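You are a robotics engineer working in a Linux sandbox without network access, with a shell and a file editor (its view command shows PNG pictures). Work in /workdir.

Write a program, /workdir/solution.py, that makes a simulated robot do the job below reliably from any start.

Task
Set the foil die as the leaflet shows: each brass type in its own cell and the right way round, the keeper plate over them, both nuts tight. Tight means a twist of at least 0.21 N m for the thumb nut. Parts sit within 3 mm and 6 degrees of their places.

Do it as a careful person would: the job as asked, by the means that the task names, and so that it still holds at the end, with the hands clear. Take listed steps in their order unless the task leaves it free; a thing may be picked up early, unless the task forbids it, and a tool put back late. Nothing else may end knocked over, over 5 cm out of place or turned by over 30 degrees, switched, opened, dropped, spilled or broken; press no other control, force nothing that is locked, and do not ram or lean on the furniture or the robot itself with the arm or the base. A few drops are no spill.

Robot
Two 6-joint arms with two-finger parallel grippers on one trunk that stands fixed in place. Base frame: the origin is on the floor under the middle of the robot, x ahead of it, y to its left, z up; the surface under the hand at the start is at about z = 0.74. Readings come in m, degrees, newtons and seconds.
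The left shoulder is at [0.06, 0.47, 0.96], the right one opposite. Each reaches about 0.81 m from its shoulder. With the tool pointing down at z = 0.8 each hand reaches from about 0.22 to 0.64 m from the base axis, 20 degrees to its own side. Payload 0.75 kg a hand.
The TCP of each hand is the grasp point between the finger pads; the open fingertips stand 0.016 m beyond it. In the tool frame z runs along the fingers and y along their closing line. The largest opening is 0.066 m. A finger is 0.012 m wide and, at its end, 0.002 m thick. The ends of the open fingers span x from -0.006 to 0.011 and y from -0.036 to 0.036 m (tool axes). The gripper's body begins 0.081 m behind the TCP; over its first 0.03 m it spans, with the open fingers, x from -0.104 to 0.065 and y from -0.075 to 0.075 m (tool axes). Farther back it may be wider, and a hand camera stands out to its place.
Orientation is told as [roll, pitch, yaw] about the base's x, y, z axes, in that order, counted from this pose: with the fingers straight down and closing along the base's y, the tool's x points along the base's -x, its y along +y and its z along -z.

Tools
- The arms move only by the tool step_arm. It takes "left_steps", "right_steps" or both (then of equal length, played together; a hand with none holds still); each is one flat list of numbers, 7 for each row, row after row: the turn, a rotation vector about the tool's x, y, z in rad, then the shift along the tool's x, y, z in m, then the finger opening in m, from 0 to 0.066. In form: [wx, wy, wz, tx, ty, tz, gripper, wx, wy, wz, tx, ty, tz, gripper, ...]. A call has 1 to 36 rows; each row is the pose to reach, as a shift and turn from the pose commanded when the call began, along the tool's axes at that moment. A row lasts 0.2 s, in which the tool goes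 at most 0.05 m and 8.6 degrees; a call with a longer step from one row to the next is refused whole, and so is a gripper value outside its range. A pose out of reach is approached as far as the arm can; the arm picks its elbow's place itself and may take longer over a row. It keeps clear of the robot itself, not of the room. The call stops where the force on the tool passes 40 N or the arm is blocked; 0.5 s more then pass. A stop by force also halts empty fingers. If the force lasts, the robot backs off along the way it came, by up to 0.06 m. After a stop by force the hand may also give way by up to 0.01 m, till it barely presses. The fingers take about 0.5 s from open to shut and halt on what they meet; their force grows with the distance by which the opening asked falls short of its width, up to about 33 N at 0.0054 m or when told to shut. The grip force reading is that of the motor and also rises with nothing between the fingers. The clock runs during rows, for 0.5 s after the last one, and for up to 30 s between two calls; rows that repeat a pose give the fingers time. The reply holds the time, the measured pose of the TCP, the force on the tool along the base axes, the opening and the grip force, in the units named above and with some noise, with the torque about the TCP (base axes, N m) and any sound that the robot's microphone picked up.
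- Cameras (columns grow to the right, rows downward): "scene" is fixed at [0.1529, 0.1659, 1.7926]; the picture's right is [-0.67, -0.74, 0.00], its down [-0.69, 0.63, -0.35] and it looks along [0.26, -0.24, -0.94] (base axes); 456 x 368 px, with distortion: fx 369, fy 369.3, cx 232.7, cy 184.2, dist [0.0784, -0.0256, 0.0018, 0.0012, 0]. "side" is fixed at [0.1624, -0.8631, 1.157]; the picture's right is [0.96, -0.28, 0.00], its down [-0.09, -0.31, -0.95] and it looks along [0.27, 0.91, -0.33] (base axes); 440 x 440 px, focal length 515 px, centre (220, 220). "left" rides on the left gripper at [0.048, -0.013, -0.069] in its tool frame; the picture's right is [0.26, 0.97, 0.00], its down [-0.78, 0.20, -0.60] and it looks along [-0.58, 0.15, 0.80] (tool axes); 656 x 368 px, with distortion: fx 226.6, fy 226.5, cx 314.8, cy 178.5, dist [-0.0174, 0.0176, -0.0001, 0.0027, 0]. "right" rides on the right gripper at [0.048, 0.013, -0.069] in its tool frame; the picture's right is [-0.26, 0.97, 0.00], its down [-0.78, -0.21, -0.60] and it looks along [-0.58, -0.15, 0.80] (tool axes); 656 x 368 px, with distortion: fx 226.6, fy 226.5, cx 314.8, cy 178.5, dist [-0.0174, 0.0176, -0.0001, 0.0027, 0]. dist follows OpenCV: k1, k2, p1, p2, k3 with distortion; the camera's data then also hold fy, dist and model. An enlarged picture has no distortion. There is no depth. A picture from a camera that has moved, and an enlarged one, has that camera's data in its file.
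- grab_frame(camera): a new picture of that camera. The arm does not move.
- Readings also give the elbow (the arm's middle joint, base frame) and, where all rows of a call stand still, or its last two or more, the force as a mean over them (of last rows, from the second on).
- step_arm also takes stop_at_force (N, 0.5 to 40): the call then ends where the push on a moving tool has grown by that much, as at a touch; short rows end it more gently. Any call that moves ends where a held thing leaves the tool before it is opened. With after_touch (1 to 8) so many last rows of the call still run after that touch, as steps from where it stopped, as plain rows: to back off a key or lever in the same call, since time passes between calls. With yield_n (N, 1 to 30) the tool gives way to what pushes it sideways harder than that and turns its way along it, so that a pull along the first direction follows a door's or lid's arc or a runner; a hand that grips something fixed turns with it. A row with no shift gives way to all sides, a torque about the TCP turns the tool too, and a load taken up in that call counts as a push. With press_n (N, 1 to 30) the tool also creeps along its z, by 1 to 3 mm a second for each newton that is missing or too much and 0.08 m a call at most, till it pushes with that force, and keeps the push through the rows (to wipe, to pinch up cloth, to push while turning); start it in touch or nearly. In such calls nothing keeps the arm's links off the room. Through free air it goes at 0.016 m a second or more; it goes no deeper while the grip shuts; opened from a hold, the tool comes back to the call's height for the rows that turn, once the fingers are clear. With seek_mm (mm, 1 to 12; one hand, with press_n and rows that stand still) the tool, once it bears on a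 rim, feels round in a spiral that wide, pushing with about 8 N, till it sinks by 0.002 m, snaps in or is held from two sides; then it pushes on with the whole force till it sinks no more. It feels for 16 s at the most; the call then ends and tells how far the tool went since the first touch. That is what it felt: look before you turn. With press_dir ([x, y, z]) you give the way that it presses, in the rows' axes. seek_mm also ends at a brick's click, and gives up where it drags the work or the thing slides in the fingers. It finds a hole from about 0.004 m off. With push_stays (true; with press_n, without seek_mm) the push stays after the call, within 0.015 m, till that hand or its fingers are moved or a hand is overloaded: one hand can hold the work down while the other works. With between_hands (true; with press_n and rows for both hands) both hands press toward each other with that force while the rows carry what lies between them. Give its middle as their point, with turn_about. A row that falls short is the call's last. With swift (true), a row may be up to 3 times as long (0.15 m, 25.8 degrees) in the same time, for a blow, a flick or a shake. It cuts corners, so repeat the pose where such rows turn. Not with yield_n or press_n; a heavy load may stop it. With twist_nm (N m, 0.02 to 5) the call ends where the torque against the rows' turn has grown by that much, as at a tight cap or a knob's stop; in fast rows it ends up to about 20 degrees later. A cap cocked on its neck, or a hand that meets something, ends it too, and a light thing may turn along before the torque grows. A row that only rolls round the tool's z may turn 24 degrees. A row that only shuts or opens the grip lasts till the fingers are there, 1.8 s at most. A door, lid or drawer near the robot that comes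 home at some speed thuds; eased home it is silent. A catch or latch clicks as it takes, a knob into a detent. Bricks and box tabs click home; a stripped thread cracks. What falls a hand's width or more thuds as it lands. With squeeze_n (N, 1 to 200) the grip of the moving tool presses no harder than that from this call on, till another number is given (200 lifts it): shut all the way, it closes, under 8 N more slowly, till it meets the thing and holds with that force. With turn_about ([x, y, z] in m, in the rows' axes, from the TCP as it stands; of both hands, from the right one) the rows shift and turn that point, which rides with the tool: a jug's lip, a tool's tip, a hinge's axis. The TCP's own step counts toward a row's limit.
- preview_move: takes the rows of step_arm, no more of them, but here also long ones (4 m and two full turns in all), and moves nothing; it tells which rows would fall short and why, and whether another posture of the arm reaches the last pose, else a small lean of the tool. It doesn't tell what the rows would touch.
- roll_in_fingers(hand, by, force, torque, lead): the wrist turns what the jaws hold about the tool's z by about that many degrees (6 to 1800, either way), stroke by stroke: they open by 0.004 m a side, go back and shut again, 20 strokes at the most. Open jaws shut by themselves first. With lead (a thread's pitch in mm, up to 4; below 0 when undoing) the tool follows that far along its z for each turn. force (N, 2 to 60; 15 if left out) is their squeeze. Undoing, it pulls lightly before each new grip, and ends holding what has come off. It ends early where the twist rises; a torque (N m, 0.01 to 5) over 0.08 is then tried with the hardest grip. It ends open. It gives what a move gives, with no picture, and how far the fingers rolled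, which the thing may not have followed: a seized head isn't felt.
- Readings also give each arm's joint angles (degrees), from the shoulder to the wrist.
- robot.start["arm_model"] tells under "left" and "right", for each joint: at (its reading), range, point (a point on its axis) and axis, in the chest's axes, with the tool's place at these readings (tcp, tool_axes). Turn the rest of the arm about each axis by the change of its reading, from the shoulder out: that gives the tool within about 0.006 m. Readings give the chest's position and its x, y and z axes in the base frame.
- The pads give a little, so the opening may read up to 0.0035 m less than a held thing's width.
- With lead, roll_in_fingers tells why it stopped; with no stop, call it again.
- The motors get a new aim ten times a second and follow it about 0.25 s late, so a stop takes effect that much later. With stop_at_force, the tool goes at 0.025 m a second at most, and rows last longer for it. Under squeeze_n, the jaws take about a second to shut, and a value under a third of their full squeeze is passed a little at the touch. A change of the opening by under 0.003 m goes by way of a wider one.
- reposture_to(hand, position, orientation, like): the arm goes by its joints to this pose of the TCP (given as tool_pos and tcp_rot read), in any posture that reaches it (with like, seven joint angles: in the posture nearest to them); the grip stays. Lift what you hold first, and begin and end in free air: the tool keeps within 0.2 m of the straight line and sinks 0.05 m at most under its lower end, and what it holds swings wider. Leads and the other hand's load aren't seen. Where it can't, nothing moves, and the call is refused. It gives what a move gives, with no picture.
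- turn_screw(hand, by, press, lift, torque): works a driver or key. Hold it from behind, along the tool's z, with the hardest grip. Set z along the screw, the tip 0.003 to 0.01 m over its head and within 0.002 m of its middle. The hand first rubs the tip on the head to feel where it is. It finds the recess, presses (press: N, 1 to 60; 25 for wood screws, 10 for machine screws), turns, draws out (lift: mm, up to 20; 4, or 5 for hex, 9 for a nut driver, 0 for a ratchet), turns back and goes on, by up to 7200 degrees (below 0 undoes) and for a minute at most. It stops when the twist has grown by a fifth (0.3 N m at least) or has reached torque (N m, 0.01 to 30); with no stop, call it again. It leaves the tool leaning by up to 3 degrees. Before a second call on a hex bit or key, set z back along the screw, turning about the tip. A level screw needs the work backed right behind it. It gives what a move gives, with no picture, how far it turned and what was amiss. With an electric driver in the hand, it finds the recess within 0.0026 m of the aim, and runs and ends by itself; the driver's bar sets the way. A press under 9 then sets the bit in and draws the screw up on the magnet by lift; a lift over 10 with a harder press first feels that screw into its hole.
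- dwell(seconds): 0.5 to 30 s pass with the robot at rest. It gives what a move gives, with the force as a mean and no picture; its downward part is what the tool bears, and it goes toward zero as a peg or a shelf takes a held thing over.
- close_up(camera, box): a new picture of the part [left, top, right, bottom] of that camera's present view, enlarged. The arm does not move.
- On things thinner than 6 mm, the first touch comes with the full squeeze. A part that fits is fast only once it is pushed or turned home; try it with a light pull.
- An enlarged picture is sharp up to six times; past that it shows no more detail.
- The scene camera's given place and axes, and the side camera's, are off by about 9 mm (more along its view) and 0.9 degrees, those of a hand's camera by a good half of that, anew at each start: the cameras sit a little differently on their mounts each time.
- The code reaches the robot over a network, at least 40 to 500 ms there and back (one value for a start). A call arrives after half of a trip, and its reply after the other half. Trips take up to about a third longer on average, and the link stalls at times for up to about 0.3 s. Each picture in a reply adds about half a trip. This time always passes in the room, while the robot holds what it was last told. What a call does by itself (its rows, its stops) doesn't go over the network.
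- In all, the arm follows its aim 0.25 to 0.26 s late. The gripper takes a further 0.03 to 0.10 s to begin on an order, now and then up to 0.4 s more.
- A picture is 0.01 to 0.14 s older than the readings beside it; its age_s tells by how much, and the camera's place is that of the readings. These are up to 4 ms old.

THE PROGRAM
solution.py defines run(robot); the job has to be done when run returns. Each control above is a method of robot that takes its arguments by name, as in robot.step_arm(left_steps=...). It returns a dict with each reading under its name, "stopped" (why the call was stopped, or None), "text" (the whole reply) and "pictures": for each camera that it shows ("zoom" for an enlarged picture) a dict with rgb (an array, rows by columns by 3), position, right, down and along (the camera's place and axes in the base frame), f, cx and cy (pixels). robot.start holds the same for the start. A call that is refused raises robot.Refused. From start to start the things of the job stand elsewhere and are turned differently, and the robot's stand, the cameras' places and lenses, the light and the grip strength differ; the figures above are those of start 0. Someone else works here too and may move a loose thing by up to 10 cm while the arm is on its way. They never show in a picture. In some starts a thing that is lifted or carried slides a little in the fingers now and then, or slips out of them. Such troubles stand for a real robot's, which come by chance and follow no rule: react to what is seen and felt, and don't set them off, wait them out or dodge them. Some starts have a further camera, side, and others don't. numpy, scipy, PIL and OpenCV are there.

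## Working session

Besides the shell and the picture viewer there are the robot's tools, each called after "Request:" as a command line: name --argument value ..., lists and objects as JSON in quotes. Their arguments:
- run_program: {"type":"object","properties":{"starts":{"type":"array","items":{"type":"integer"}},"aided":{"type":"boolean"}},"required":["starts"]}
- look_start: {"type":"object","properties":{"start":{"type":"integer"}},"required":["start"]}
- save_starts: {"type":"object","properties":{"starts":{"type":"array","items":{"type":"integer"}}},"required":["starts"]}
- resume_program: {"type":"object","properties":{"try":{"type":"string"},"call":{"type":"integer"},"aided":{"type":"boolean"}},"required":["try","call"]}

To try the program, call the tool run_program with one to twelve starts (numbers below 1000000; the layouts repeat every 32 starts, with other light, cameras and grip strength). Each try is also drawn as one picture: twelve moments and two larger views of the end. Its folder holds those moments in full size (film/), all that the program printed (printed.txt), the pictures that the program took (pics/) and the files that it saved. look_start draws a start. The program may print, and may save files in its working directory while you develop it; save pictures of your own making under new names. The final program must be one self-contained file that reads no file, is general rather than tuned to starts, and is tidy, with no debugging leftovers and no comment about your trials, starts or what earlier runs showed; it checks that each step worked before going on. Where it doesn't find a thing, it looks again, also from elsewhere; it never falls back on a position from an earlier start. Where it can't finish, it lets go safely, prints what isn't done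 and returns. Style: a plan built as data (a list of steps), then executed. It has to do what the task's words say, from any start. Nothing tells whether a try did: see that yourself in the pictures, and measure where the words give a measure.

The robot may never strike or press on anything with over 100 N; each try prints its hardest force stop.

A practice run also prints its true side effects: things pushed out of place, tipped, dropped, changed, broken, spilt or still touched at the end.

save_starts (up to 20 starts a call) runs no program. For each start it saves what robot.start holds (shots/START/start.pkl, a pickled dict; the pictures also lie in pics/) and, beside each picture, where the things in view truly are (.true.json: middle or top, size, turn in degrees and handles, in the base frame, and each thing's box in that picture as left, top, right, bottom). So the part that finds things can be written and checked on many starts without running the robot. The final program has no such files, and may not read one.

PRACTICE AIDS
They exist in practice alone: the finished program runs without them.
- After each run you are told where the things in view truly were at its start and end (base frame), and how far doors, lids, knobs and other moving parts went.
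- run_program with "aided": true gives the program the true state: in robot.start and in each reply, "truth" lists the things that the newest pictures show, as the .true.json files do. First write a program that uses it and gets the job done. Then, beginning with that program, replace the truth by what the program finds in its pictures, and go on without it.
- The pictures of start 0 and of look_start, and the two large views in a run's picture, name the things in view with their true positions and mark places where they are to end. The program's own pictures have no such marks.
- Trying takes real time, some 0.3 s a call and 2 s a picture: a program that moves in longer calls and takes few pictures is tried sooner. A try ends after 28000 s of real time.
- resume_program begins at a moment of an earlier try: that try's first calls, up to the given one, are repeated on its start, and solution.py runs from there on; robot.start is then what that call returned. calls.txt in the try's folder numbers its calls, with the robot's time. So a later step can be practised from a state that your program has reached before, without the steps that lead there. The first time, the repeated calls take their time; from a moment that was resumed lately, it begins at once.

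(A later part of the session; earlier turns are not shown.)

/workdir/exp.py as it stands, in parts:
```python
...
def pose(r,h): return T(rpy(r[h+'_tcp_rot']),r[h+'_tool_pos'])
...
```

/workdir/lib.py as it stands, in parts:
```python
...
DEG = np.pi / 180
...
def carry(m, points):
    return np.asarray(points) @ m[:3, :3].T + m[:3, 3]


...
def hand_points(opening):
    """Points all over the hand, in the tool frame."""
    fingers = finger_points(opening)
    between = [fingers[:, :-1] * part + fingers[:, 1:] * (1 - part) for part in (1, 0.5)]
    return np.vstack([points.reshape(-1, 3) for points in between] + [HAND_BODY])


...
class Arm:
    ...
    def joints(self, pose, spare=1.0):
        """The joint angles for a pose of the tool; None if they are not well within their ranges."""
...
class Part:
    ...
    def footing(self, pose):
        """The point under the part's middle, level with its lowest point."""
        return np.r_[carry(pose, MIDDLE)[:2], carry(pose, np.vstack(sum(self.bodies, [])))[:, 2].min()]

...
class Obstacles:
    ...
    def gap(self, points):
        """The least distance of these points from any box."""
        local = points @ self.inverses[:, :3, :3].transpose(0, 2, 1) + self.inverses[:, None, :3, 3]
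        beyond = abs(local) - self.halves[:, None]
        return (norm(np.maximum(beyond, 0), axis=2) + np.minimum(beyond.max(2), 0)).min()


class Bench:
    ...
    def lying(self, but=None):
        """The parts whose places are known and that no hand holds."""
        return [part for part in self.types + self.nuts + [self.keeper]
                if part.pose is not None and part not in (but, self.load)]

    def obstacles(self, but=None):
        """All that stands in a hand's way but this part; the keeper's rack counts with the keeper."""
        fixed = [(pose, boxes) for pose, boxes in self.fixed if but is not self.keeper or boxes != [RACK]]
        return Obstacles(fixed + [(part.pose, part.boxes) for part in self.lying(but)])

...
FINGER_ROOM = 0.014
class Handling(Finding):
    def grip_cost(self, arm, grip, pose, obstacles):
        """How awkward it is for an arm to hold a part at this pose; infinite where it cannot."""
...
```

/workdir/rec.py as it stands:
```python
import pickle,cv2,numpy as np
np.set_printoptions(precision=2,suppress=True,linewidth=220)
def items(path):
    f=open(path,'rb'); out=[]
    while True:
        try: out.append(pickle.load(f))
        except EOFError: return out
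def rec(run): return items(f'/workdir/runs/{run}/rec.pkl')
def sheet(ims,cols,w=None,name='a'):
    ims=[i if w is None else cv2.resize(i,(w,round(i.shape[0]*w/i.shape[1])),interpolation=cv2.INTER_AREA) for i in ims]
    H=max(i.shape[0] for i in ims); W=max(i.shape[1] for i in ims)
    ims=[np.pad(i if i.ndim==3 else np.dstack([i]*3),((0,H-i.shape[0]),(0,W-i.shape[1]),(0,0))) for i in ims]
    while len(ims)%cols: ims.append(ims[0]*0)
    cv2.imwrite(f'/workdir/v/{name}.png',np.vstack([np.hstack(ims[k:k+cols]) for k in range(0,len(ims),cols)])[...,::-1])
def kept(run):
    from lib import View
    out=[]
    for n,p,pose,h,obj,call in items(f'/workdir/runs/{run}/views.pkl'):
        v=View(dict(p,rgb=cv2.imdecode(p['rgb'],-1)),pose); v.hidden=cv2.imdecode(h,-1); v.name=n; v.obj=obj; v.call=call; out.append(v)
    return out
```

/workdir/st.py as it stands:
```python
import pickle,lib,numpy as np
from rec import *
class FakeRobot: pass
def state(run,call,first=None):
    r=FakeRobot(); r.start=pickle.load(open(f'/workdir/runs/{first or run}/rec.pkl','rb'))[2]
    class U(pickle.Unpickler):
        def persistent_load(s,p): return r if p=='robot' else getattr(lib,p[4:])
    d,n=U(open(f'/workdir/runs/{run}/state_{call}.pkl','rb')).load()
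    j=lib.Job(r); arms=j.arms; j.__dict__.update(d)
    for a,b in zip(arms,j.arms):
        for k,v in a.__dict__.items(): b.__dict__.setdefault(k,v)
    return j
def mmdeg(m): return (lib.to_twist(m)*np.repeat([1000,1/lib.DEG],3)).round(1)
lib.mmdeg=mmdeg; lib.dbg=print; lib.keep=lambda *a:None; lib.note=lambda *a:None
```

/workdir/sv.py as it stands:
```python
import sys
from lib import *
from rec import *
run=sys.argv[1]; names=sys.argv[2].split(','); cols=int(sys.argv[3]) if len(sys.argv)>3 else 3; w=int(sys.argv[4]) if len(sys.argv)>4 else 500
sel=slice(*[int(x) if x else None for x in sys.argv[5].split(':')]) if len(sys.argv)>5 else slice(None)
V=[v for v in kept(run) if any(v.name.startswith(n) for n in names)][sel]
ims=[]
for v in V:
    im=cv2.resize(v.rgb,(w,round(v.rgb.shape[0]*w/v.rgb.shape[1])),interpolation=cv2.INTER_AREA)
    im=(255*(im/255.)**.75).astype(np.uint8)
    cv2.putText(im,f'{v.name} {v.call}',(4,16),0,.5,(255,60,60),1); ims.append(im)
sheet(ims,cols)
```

View /workdir/v/a.png

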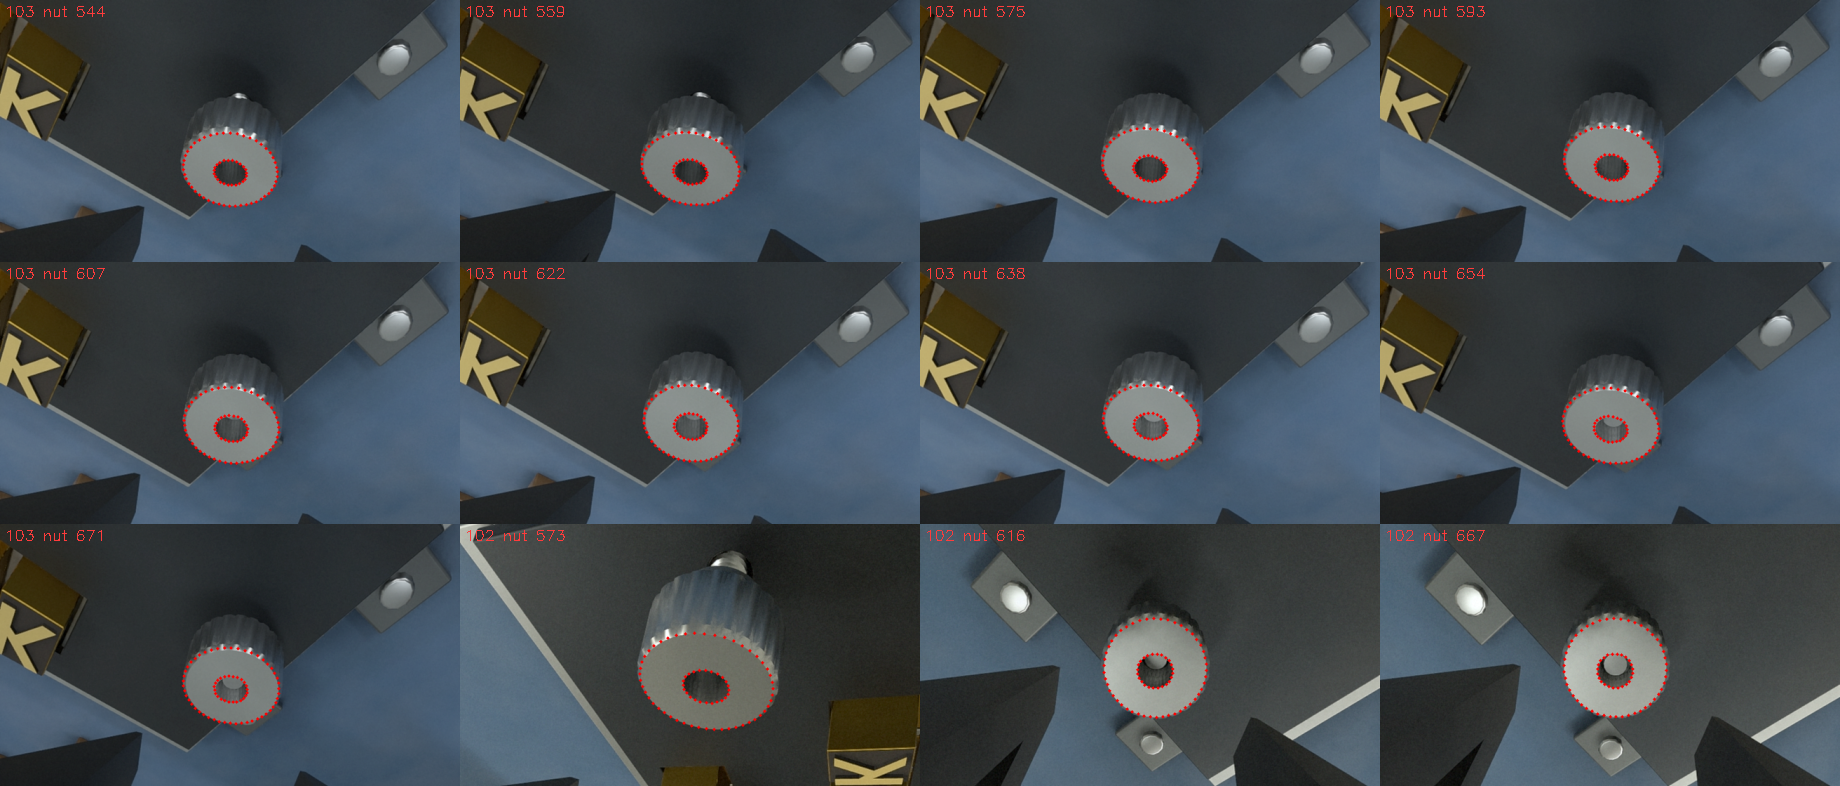

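```bash
cd /workdir && python3 - <<'EOF'
from rec import *
import glob
rows=[]
for d in sorted(glob.glob('runs/033_*')):
    for k,(n,a,r) in enumerate(rec(d[5:])):
        if n!='step_arm': continue
        s='left' if 'left_steps' in a else 'right'
        rows.append((r[s+'_joint angles'][3],np.linalg.norm(r[s+'_contact_force']),int(d.split('start')[1]),k))
rows=np.array(rows)
for lo,hi in ((14,25),(25,28),(28,31),(31,34),(34,38),(38,42),(42,50),(50,60),(60,170)):
    m=rows[(rows[:,0]>=lo)&(rows[:,0]<hi)]
    if len(m): print(lo,hi,len(m),np.percentile(m[:,1],[50,90,99,100]).round(1), m[m[:,1].argmax()][2:])
EOF
cat > t17.py <<'EOF'
from st import *
from lib import *
j=state('033_start98',271)
v=[v for v in kept('033_start98') if v.name=='search S'][0]
p=j.types[1]; p.pose=v.obj; print(mmdeg(p.pose), p.pose[:3,:3].round(2))
for o in j.lying(p): print(o.name,(o.pose[:2,3]-p.footing(p.pose)[:2])*1000)
obst=j.obstacles(p)
for arm in j.arms[:1]:
  for g in p.grips:
    tool=p.pose@g.hold
    lean = np.arctan2(-tool[2, 0], -tool[2, 2]) / DEG
    if abs(tool[2, 1]) > 0.25 or not -48 < lean < 53: continue
    hand = carry(tool, hand_points(g.width + FINGER_ROOM))
    print(round(g.lean/DEG),g.width,round(lean),arm.joints(tool) is not None,round(obst.gap(hand)*1000,1),j.grip_cost(arm,g,p.pose,obst))
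EOF
python3 t17.py; python3 sv.py 033_start98 "search S" 3 600 0:3
```

```text
25 28 7 [14.4 18.7 20.1 20.3] [105. 197.]
28 31 26 [13.5 18.4 21.2 21.5] [102.  44.]
31 34 70 [12.  19.4 24.1 25.6] [105. 196.]
34 38 81 [14.7 23.  25.8 29.5] [103. 588.]
38 42 114 [13.6 22.3 25.1 26.6] [107. 566.]
42 50 449 [10.5 21.2 25.5 27.9] [105. 549.]
50 60 554 [ 9.3 18.9 26.4 32.1] [104. 284.]
60 170 2642 [ 5.5 14.3 21.  26.6] [105.  86.]
[475.3 215.4 748.   69.3 -69.3 -69.3] [[-0.  0. -1.]
 [-1. -0.  0.]
 [ 0.  1.  0.]]
K [ -77.32 -392.06]
A [  53.18 -200.32]
C [  53.04 -220.44]
M [  52.9  -240.56]
I [  52.75 -260.68]
R [  52.61 -280.8 ]
B [  52.47 -300.92]
diamond [ 35.73 -16.53]
8 [  46.05 -480.83]
o [-18.96 -34.56]
N [ 116.12 -419.95]
diamond [84.73 -6.86]
nut [115.45  65.74]
nut [ 197.91 -382.44]
keeper [ 188.47 -200.85]
-42 0.022 48 True -2.8 inf
-80 0.022 10 True 0.3 inf
-70 0.022 20 True -1.3 inf
-60 0.022 30 True -3.0 inf
-50 0.022 40 True -3.5 inf
42 0.022 -48 True -6.8 inf
50 0.022 -40 True -2.3 inf
60 0.022 -30 True -3.5 inf
70 0.022 -20 True -2.3 inf
80 0.022 -10 True 0.2 inf
```

View /workdir/v/a.png

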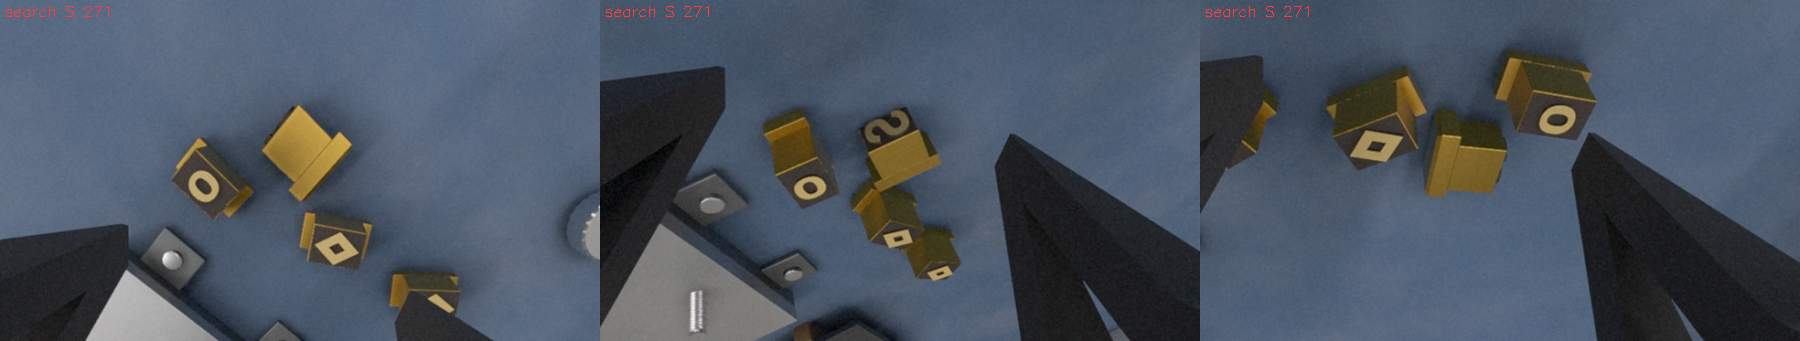

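```bash
cd /workdir && for s in 98 99 102 103 104 107; do echo "=== $s"; grep -v "^spot" runs/033_start$s/log.txt | grep -E -B4 -A5 "TROUBLE (set|start)" | grep -v "no hand can" | cut -c1-150 | head -24; done
```

```text
=== 98
refind I 0.99 [-0.6  1.7  0.8  0.2 -0.1 -0.1]
at grip [ 0.1 -0.4  0.6 -0.1  0.2 -0.1]
gripped 0.0212 22.1
  #109 STOPPED step_arm stopped in row 9 (right hand): the held thing left the tool; the commanded pose is now the measured one
TROUBLE set the I in cell 6 the right arm was stopped
== call 110 ('set the I in cell 6', 1) t 274.4 real 217
MOVE I right lean 29 0.022 [ 0.3  -0.    0.74] 0 None
refind I 0.99 [ 0.1  1.   0.8  0.5  0.  -0.2]
at grip [-0.2 -0.2 -0.4 -0.2  0.   0.2]
gripped 0.0212 22.1
--
refind S 0.98 [-0.2  0.4  0.1 -0.2  0.2 -1.6]
at grip [ 1.3 -1.2  0.7 -0.1 -0.3 -0.1]
gripped 0.0212 22.6
  #251 STOPPED step_arm stopped in row 10 (left hand): the held thing left the tool; the commanded pose is now the measured one
TROUBLE set the S in cell 2 the left arm was stopped
== call 252 ('set the S in cell 2', 1) t 620.3 real 463
search S [466. 214. 750.] score 146 tilt 90 [463.3  215.43 740.  ]
== call 271 ('set the S in cell 2', 2) t 653.0 real 509
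search S [466. 214. 750.] score 145 tilt 90 [463.23 215.5  740.  ]
== call 291 ('set the S in cell 2', 3) t 707.8 real 561
search S [466. 214. 750.] score 144 tilt 90 [464.4  214.17 740.  ]
== call 311 ('set the S in cell 2', 4) t 762.2 real 615
search S [466. 214. 750.] score 144 tilt 90 [464.57 214.   740.  ]
=== 99
== call 78 ('set the M in cell 5', 0) t 155.3 real 123
MOVE M right lean 22 0.022 [ 0.42 -0.19  0.74] 0 None
refind M 0.38 [-3.   7.8  0.   0.  -0.  90. ]
refind M 0.0 [-27. -39.   0.   0.   0. 180.]
TROUBLE set the M in cell 5 the M is not where it was
== call 81 ('set the M in cell 5', 1) t 159.9 real 127
MOVE M right lean 22 0.022 [ 0.4  -0.28  0.74] 0 None
refind M 0.98 [ 0.5 -1.5  0.   0.1 -0.1  0.2]
at grip [ 0.8 -0.7  0.5 -0.2 -0.1  0.1]
gripped 0.021 32.8
=== 102
refind M 0.98 [-0.8 -2.2  0.7 -0.6  0.1  0. ]
at grip [-0.1 -1.1 -0.3 -0.2 -0.1  0. ]
gripped 0.0214 22.2
  #81 STOPPED step_arm stopped in row 21 (right hand): the held thing left the tool; the commanded pose is now the measured one
TROUBLE set the M in cell 5 the right arm was stopped
== call 82 ('set the M in cell 5', 1) t 174.7 real 139
search M [ 584. -192.  750.] score 8 tilt 0 [ 593.84 -200.61  740.  ]
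search M [ 486. -312.  750.] score 152 tilt 90 [ 484.5 -316.3  740. ]
MOVE M right lean -60 0.022 [ 0.49 -0.31  0.75] 90 (array([ 0.34, -0.12]), 20, 15)
refind M 118.6 [0.  0.  3.4 0.  0.  0. ]
--
refind o 0.98 [ 0.   0.7  0.2 -0.1  0.3 -0.9]
at grip [-1.2 -0.8 -0.5 -0.1  0.2 -0.3]
gripped 0.0214 22.1
  #373 STOPPED step_arm stopped in row 10 (left hand): the held thing left the tool; the commanded pose is now the measured one
TROUBLE set the o in cell 11 the left arm was stopped
== call 374 ('set the o in cell 11', 1) t 921.0 real 695
search o [482. 230. 750.] score 153 tilt 90 [483.43 228.57 740.  ]
MOVE o left lean 60 0.022 [0.49 0.22 0.75] 90 (array([ 0.32, -0.18]), 20, 15)
refind o 124.64 [ 1.1  0.   0.5  0.  -0.  -0. ]
at grip [-1.3  0.4 -0.5  0.2  0.1 -0.1]
=== 103
== call 92 ('set the I in cell 6', 0) t 204.6 real 161
MOVE I left lean 29 0.022 [0.7  0.26 0.74] 1 (array([0.3, 0. ]), 20, 0)
refind I 0.53 [ -8.3   4.8   0.    0.    0.  -30. ]
refind I 0.0 [-34.2  39.6   0.    0.   -0.   -0. ]
TROUBLE set the I in cell 6 the I is not where it was
== call 97 ('set the I in cell 6', 1) t 224.6 real 177
MOVE I left lean 12 0.022 [0.66 0.34 0.74] 1 (array([0.3, 0. ]), 0, 0)
refind I 0.99 [ 2.   2.7 -0.9  0.1  0.1  0.2]
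at grip [ 0.4  0.1 -0.9  0.1  0.   0. ]
gripped 0.021 32.7
--
search nut [710.28 143.32 740.37] score 92 tilt 0 [708.85 146.18 740.  ]
MOVE nut left lean 50 0.028 [0.71 0.15 0.74] 0 None
refind nut 0.77 [-0.9 -0.3 -1.2 -0.   0.1  0. ]
refind nut 0.79 [-1.9 -0.7 -0.6  0.1  0.2  0. ]
TROUBLE start the left nut the nut is not where it was
== call 480 ('start the left nut', 1) t 1239.8 real 888
search nut [710.25 143.32 740.33] score 93 tilt 0 [707.56 146.17 740.  ]
MOVE nut left lean 50 0.028 [0.71 0.15 0.74] 0 None
refind nut 0.89 [ 0.8 -0.5 -1.1 -0.1  0.   0. ]
at grip [-0.2 -0.1  0.4  0.1  0.1 -0.4]
=== 104
put [ 1.1 -0.3  0.5 -0.2 -0.3 -0.1]
MOVE I right lean 22 0.022 [ 0.3  -0.    0.74] 0 None
refind I 0.42 [ 16.9   1.5   0.    0.    0.  -40. ]
refind I 0.62 [ 18.8  -2.8   0.    0.    0.  -80. ]
TROUBLE set the I in cell 6 the I is not where it was
== call 110 ('set the I in cell 6', 1) t 271.5 real 208
MOVE I left lean 22 0.016 [ 0.21 -0.03  0.74] 0 (array([0.3, 0. ]), 140, 0)
refind I 0.99 [-1.1  0.4  0.4  0.1 -0.2  0.2]
at grip [ 0.2 -2.2  2.7 -0.3 -0.4 -0. ]
gripped 0.0154 33.0
--
refind I 0.99 [ 1.8  0.2  0.8 -0.4 -0.   0.8]
at grip [-0.   0.2 -0.3  0.  -0.1 -0.1]
gripped 0.0211 32.9
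  #153 STOPPED step_arm stopped in row 15 (right hand): the held thing left the tool; the commanded pose is now the measured one
TROUBLE set the I in cell 6 the right arm was stopped
== call 154 ('set the I in cell 6', 2) t 370.0 real 278
search I [330. -20. 750.] score 151 tilt 90 [328.57 -21.43 740.  ]
MOVE I right lean -60 0.022 [ 0.33 -0.01  0.75] 90 (array([ 0.36, -0.22]), 20, 15)
refind I 129.73 [-0.8  0.   1.5  0.  -0.  -0. ]
at grip [-0.3 -0.6  1.2 -0.3 -0.   0. ]
=== 107
hold M 0.89 129 0.62 [ 0.6 -0.1 -2.  -0.6  0.   0. ] 0.0211
die 188 0.72 [ 0.1 -0.2  0.6 -0.2  0.  -0.1]
entry [ 0.1  0.5 10.3  6.8 -3.8 -0.3]
  #81 STOPPED step_arm stopped in row 7 (right hand): the held thing left the tool; the commanded pose is now the measured one
TROUBLE set the M in cell 5 the right arm was stopped
== call 82 ('set the M in cell 5', 1) t 190.0 real 155
search M [493.79 -60.11 750.  ] score 90 tilt 0 [497.93 -69.95 754.  ]
  read M 0.95
MOVE M right lean 12 0.022 [ 0.5  -0.07  0.75] 0 None
refind M 0.95 [-0.   0.6 -0.8 -1.1 -0.2  0.2]
```

```bash
cd /workdir && cat > stats.py <<'EOF'
import sys,glob,re,numpy as np
np.set_printoptions(precision=2,suppress=True,linewidth=200)
D={}
for pat in sys.argv[1:]:
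  for f in sorted(glob.glob(f'runs/{pat}*/log.txt')):
    for l in open(f):
        w=l.replace('[',' ').replace(']',' ').replace(',',' ').split()
        if not w: continue
        try:
            if w[0]=='seated': D.setdefault('seated',[]).append(list(map(float,w[2:])))
            if w[0]=='hold': D.setdefault('hold '+(w[1] if w[1] in('nut','keeper') else 'type'),[]).append(list(map(float,w[2:])))
            if w[0]=='refind': D.setdefault('refind '+(w[1] if w[1] in('nut','keeper') else 'type'),[]).append(list(map(float,w[2:])))
            if w[0] in('entry','home','put'): D.setdefault(w[0],[]).append(list(map(float,w[1:])))
            if w[0]=='at': D.setdefault('at grip',[]).append(list(map(float,w[2:])))
            if w[0]=='gripped': D.setdefault('gripped',[]).append([float(w[1])*1000,float(w[2])])
        except ValueError: pass
for k,v in D.items():
    v=np.array(v); print(k,len(v)); 
    for p in (0,2,50,98,100): print('   ',p,np.percentile(v,p,axis=0))
EOF
python3 stats.py 032 033
```

```text
refind type 234
    0 [  0.  -34.2 -39.   -1.4  -1.1  -0.7 -80. ]
    2 [ 0.59 -3.84 -2.73 -0.93 -0.5  -0.4  -1.4 ]
    50 [ 0.98  0.    0.2   0.15  0.   -0.    0.1 ]
    98 [0.99 2.24 3.27 1.5  0.8  0.4  1.  ]
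    100 [129.73  18.8   39.6    3.4    1.     0.6  180.  ]
at grip 256
    0 [-1.6 -3.2 -3.9 -0.5 -0.4 -0.4]
    2 [-1.3  -1.2  -1.3  -0.3  -0.3  -0.39]
    50 [ 0.  -0.1  0.2  0.   0.   0. ]
    98 [1.19 1.19 1.99 0.3  0.3  0.3 ]
    100 [1.3 1.5 4.7 0.3 0.3 0.4]
gripped 256
    0 [15.  21.5]
    2 [15.4 21.7]
    50 [21.2 32.6]
    98 [31.5 33.4]
    100 [31.7 33.7]
hold type 224
    0 [ 0.53 42.    0.26 -1.9  -3.7  -3.7  -3.7  -2.5  -1.9   0.01]
    2 [ 0.62 56.    0.4  -1.6  -1.5  -2.11 -1.75 -0.75 -0.5   0.02]
    50 [ 0.85 96.    0.64 -0.    0.    0.2   0.    0.    0.    0.02]
    98 [  0.96 155.08   0.83   1.85   1.91   1.1    1.05   0.6    0.65   0.02]
    100 [  0.97 164.     0.88   2.4    3.4    2.2    3.4    1.5    1.9    0.02]
entry 155
    0 [-1.4 -2.4  6.9 -7.2 -4.2 -0.6]
    2 [-1.1  -1.9   8.71 -7.09 -4.2  -0.5 ]
    50 [ 0.5  0.4 11.3  6.8 -3.9 -0.1]
    98 [ 1.99  2.3  13.69  7.1  -3.51  0.4 ]
    100 [ 3.   2.6 15.3  7.2 -3.5  0.5]
home 154
    0 [ -1.   -1.6  -1.   -0.4  -0.8  -0.5 -18.7 -19.1   0.7]
    2 [ -0.7   -1.2   -0.89  -0.3   -0.6   -0.3  -18.38 -17.72   1.21]
    50 [  0.     0.5   -0.1    0.1   -0.2    0.   -13.55  -9.8    3.15]
    98 [ 1.66  1.69  7.59  0.4   0.1   0.3  -7.41 16.2  10.42]
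    100 [ 3.4  2.6  9.6  0.9  0.2  0.4  9.1 16.8 12.3]
seated 149
    0 [ 0.89 56.    0.36 -1.   -1.4  -1.2  -1.7  -0.7  -1.2 ]
    2 [ 0.96 58.96  0.4  -0.7  -0.7  -0.7  -1.01 -0.5  -0.8 ]
    50 [ 0.98 97.    0.51  0.    0.    0.1   0.    0.1   0.  ]
    98 [  0.99 154.12   0.71   0.7    0.81   0.8    1.3    0.3    0.6 ]
    100 [  0.99 159.     0.76   0.9    1.5    1.1    1.5    0.4    1.3 ]
put 75
    0 [-1.7 -3.1 -0.8 -0.8 -0.6 -0.4]
    2 [-1.2 -2.8 -0.4 -0.7 -0.5 -0.3]
    50 [ 0.7 -0.1  0.8  0.  -0.1  0. ]
    98 [3.1  2.67 2.67 0.45 0.2  0.35]
    100 [4.  3.3 4.9 0.6 0.4 0.6]
refind keeper 30
    0 [  0.45  -2.   -14.3   -0.9   -0.2   -0.5   -1.2 ]
    2 [ 0.5  -1.65 -6.53 -0.9  -0.14 -0.38 -1.2 ]
    50 [ 1.35  0.   -0.05  0.1   0.    0.1   0.  ]
    98 [1.7  0.79 0.95 1.8  0.24 0.38 0.2 ]
    100 [1.72 1.2  1.3  1.8  0.3  0.5  0.2 ]
hold keeper 11
    0 [ 0.93 65.    0.46 -1.3  -0.8  -0.1  -0.3  -0.2  -0.3   0.03]
    2 [ 0.93 70.    0.46 -1.16 -0.78 -0.1  -0.28 -0.18 -0.3   0.03]
    50 [  1.11 104.     0.55  -0.2    0.1    0.3    0.     0.1    0.     0.03]
    98 [  1.24 126.     0.62   0.4    1.02   0.84   0.1    0.46   0.36   0.03]
    100 [  1.24 128.     0.62   0.4    1.1    0.9    0.1    0.5    0.4    0.03]
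refind nut 19
    0 [ 0.77 -1.9  -0.9  -1.2  -0.1  -0.1   0.  ]
    2 [ 0.78 -1.65 -0.83 -1.16 -0.1  -0.1   0.  ]
    50 [ 0.92  0.   -0.2   0.    0.    0.    0.  ]
    98 [0.95 0.8  1.36 1.5  0.1  0.2  0.  ]
    100 [0.95 0.8  1.4  1.5  0.1  0.2  0.  ]
hold nut 19
    0 [ 0.47 38.    0.58 -1.4  -1.3  -0.6  -0.5  -0.2   0.    0.03]
    2 [ 0.54 38.    0.59 -1.4  -1.08 -0.53 -0.39 -0.13  0.    0.03]
    50 [ 0.83 50.    0.78 -0.3   0.2   0.1   0.2   0.2   0.    0.03]
    98 [ 0.87 64.84  0.96  0.76  0.96  1.24  0.82  3.94  0.    0.03]
    100 [ 0.88 67.    0.97  0.9   1.1   1.6   1.    5.6   0.    0.03]
```

```bash
cd /workdir && for s in 99 102 104 105 106 107; do echo "=== $s"; awk '/tighten the left nut/{p=1} p' runs/033_start$s/log.txt | grep -E "STROKES|twist [0-9]" | awk '{ if ($1=="STROKES") printf "\n%s: ", $2; else printf "%s ", $3 }'; echo; done; grep -h gripped runs/0[23]*/log.txt | awk '{print int($3)}' | sort -n | uniq -c
```

```text
=== 99

left: 0.04 0.03 0.04 0.01 0.03 0.07 0.06 0.07 0.01 0.08 0.06 0.05 -0.01 0.05 0.07 0.03 0.03 0.02 0.06 0.03 0.09 0.09 0.08 0.09 0.07 0.04 0.17 0.17 0.19 0.23 0.25 0.36 0.48 
right: 0.04 0.05 0.05 0.03 0.1 0.08 0.01 0.04 0.05 0.06 0.0 0.03 0.03 0.05 0.02 -0.04 0.04 0.07 0.08 0.07 0.08 0.11 0.06 0.09 0.06 0.07 0.07 0.27 0.44 
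=== 102

left: 0.04 0.07 -0.0 0.07 0.06 0.07 0.03 0.01 -0.0 0.07 0.08 0.03 0.01 0.07 0.02 0.05 0.08 -0.01 0.02 0.03 0.03 0.03 0.04 0.02 0.03 0.03 0.01 0.05 0.07 0.09 0.07 0.24 0.38 0.21 
right: 0.09 0.03 0.01 0.01 0.07 0.07 0.02 0.04 0.09 0.06 0.08 0.1 0.1 0.09 0.02 0.11 0.04 0.06 0.05 0.09 0.01 -0.02 0.08 0.03 0.1 0.0 0.09 0.09 0.02 0.12 0.1 0.28 0.16 0.15 0.04 0.19 0.16 0.04 0.17 0.1 0.32 0.16 0.15 0.01 0.22 0.12 0.08 0.2 0.15 0.17 0.0 0.16 0.14 0.1 0.18 0.16 0.03 0.18 0.09 0.29 0.2 0.13 0.0 0.18 0.14 0.1 0.21 0.09 0.34 0.23 
=== 104

left: 0.1 0.01 0.03 0.08 -0.01 0.02 0.03 0.02 0.03 0.05 0.02 -0.01 0.03 0.05 0.04 0.03 0.08 0.09 0.1 0.01 0.07 0.06 0.06 0.06 0.12 0.1 0.11 0.41 
right: 0.03 0.1 0.02 0.05 0.08 0.03 0.06 0.0 0.06 0.06 0.04 0.0 0.08 0.02 0.07 0.03 0.06 0.06 0.05 0.07 0.06 0.04 0.04 0.08 0.07 0.05 0.24 0.32 0.45 
=== 105

left: 0.05 0.04 0.03 0.06 0.06 0.1 0.01 0.01 0.06 0.06 0.07 0.04 0.03 0.04 0.03 0.02 0.12 0.04 -0.0 0.07 0.1 0.03 0.08 0.12 -0.03 0.04 0.2 0.28 0.41 
right: 0.02 -0.03 0.03 0.07 0.08 -0.03 0.05 0.08 0.06 0.08 0.04 0.08 0.08 0.03 0.05 -0.01 0.02 0.12 0.01 0.01 0.05 0.08 0.03 -0.05 0.1 0.03 0.04 0.04 0.13 0.27 0.37 0.42 
=== 106

left: 0.04 0.07 0.04 0.0 0.01 0.1 0.1 0.07 0.04 0.08 0.1 0.04 0.03 0.0 0.05 0.04 0.07 0.01 0.04 0.04 0.01 0.12 0.02 0.08 0.06 0.05 -0.03 0.07 0.06 0.12 -0.03 0.04 0.06 0.05 0.03 0.23 0.27 0.47 
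right: 0.01 0.05 0.01 0.02 0.03 0.07 0.06 0.05 -0.01 -0.02 0.03 -0.01 0.02 0.03 0.08 0.24 0.38 
=== 107

left: 0.05 0.03 0.05 -0.02 -0.0 0.07 0.05 0.1 0.02 -0.03 0.06 0.09 0.05 0.04 0.04 0.02 0.05 0.0 0.04 0.03 0.08 0.09 0.01 0.07 0.05 0.04 0.1 0.29 0.4 
right: 0.1 0.07 0.08 0.06 0.05 -0.01 -0.03 0.01 0.09 0.03 0.11 0.09 0.08 0.03 0.03 0.04 0.08 0.08 0.01 -0.0 0.03 0.18 0.35 0.31 0.3 0.26 0.21 
     34 21
     52 22
     25 23
     24 24
     14 26
     34 27
     21 28
      5 30
     16 31
    111 32
    114 33
```

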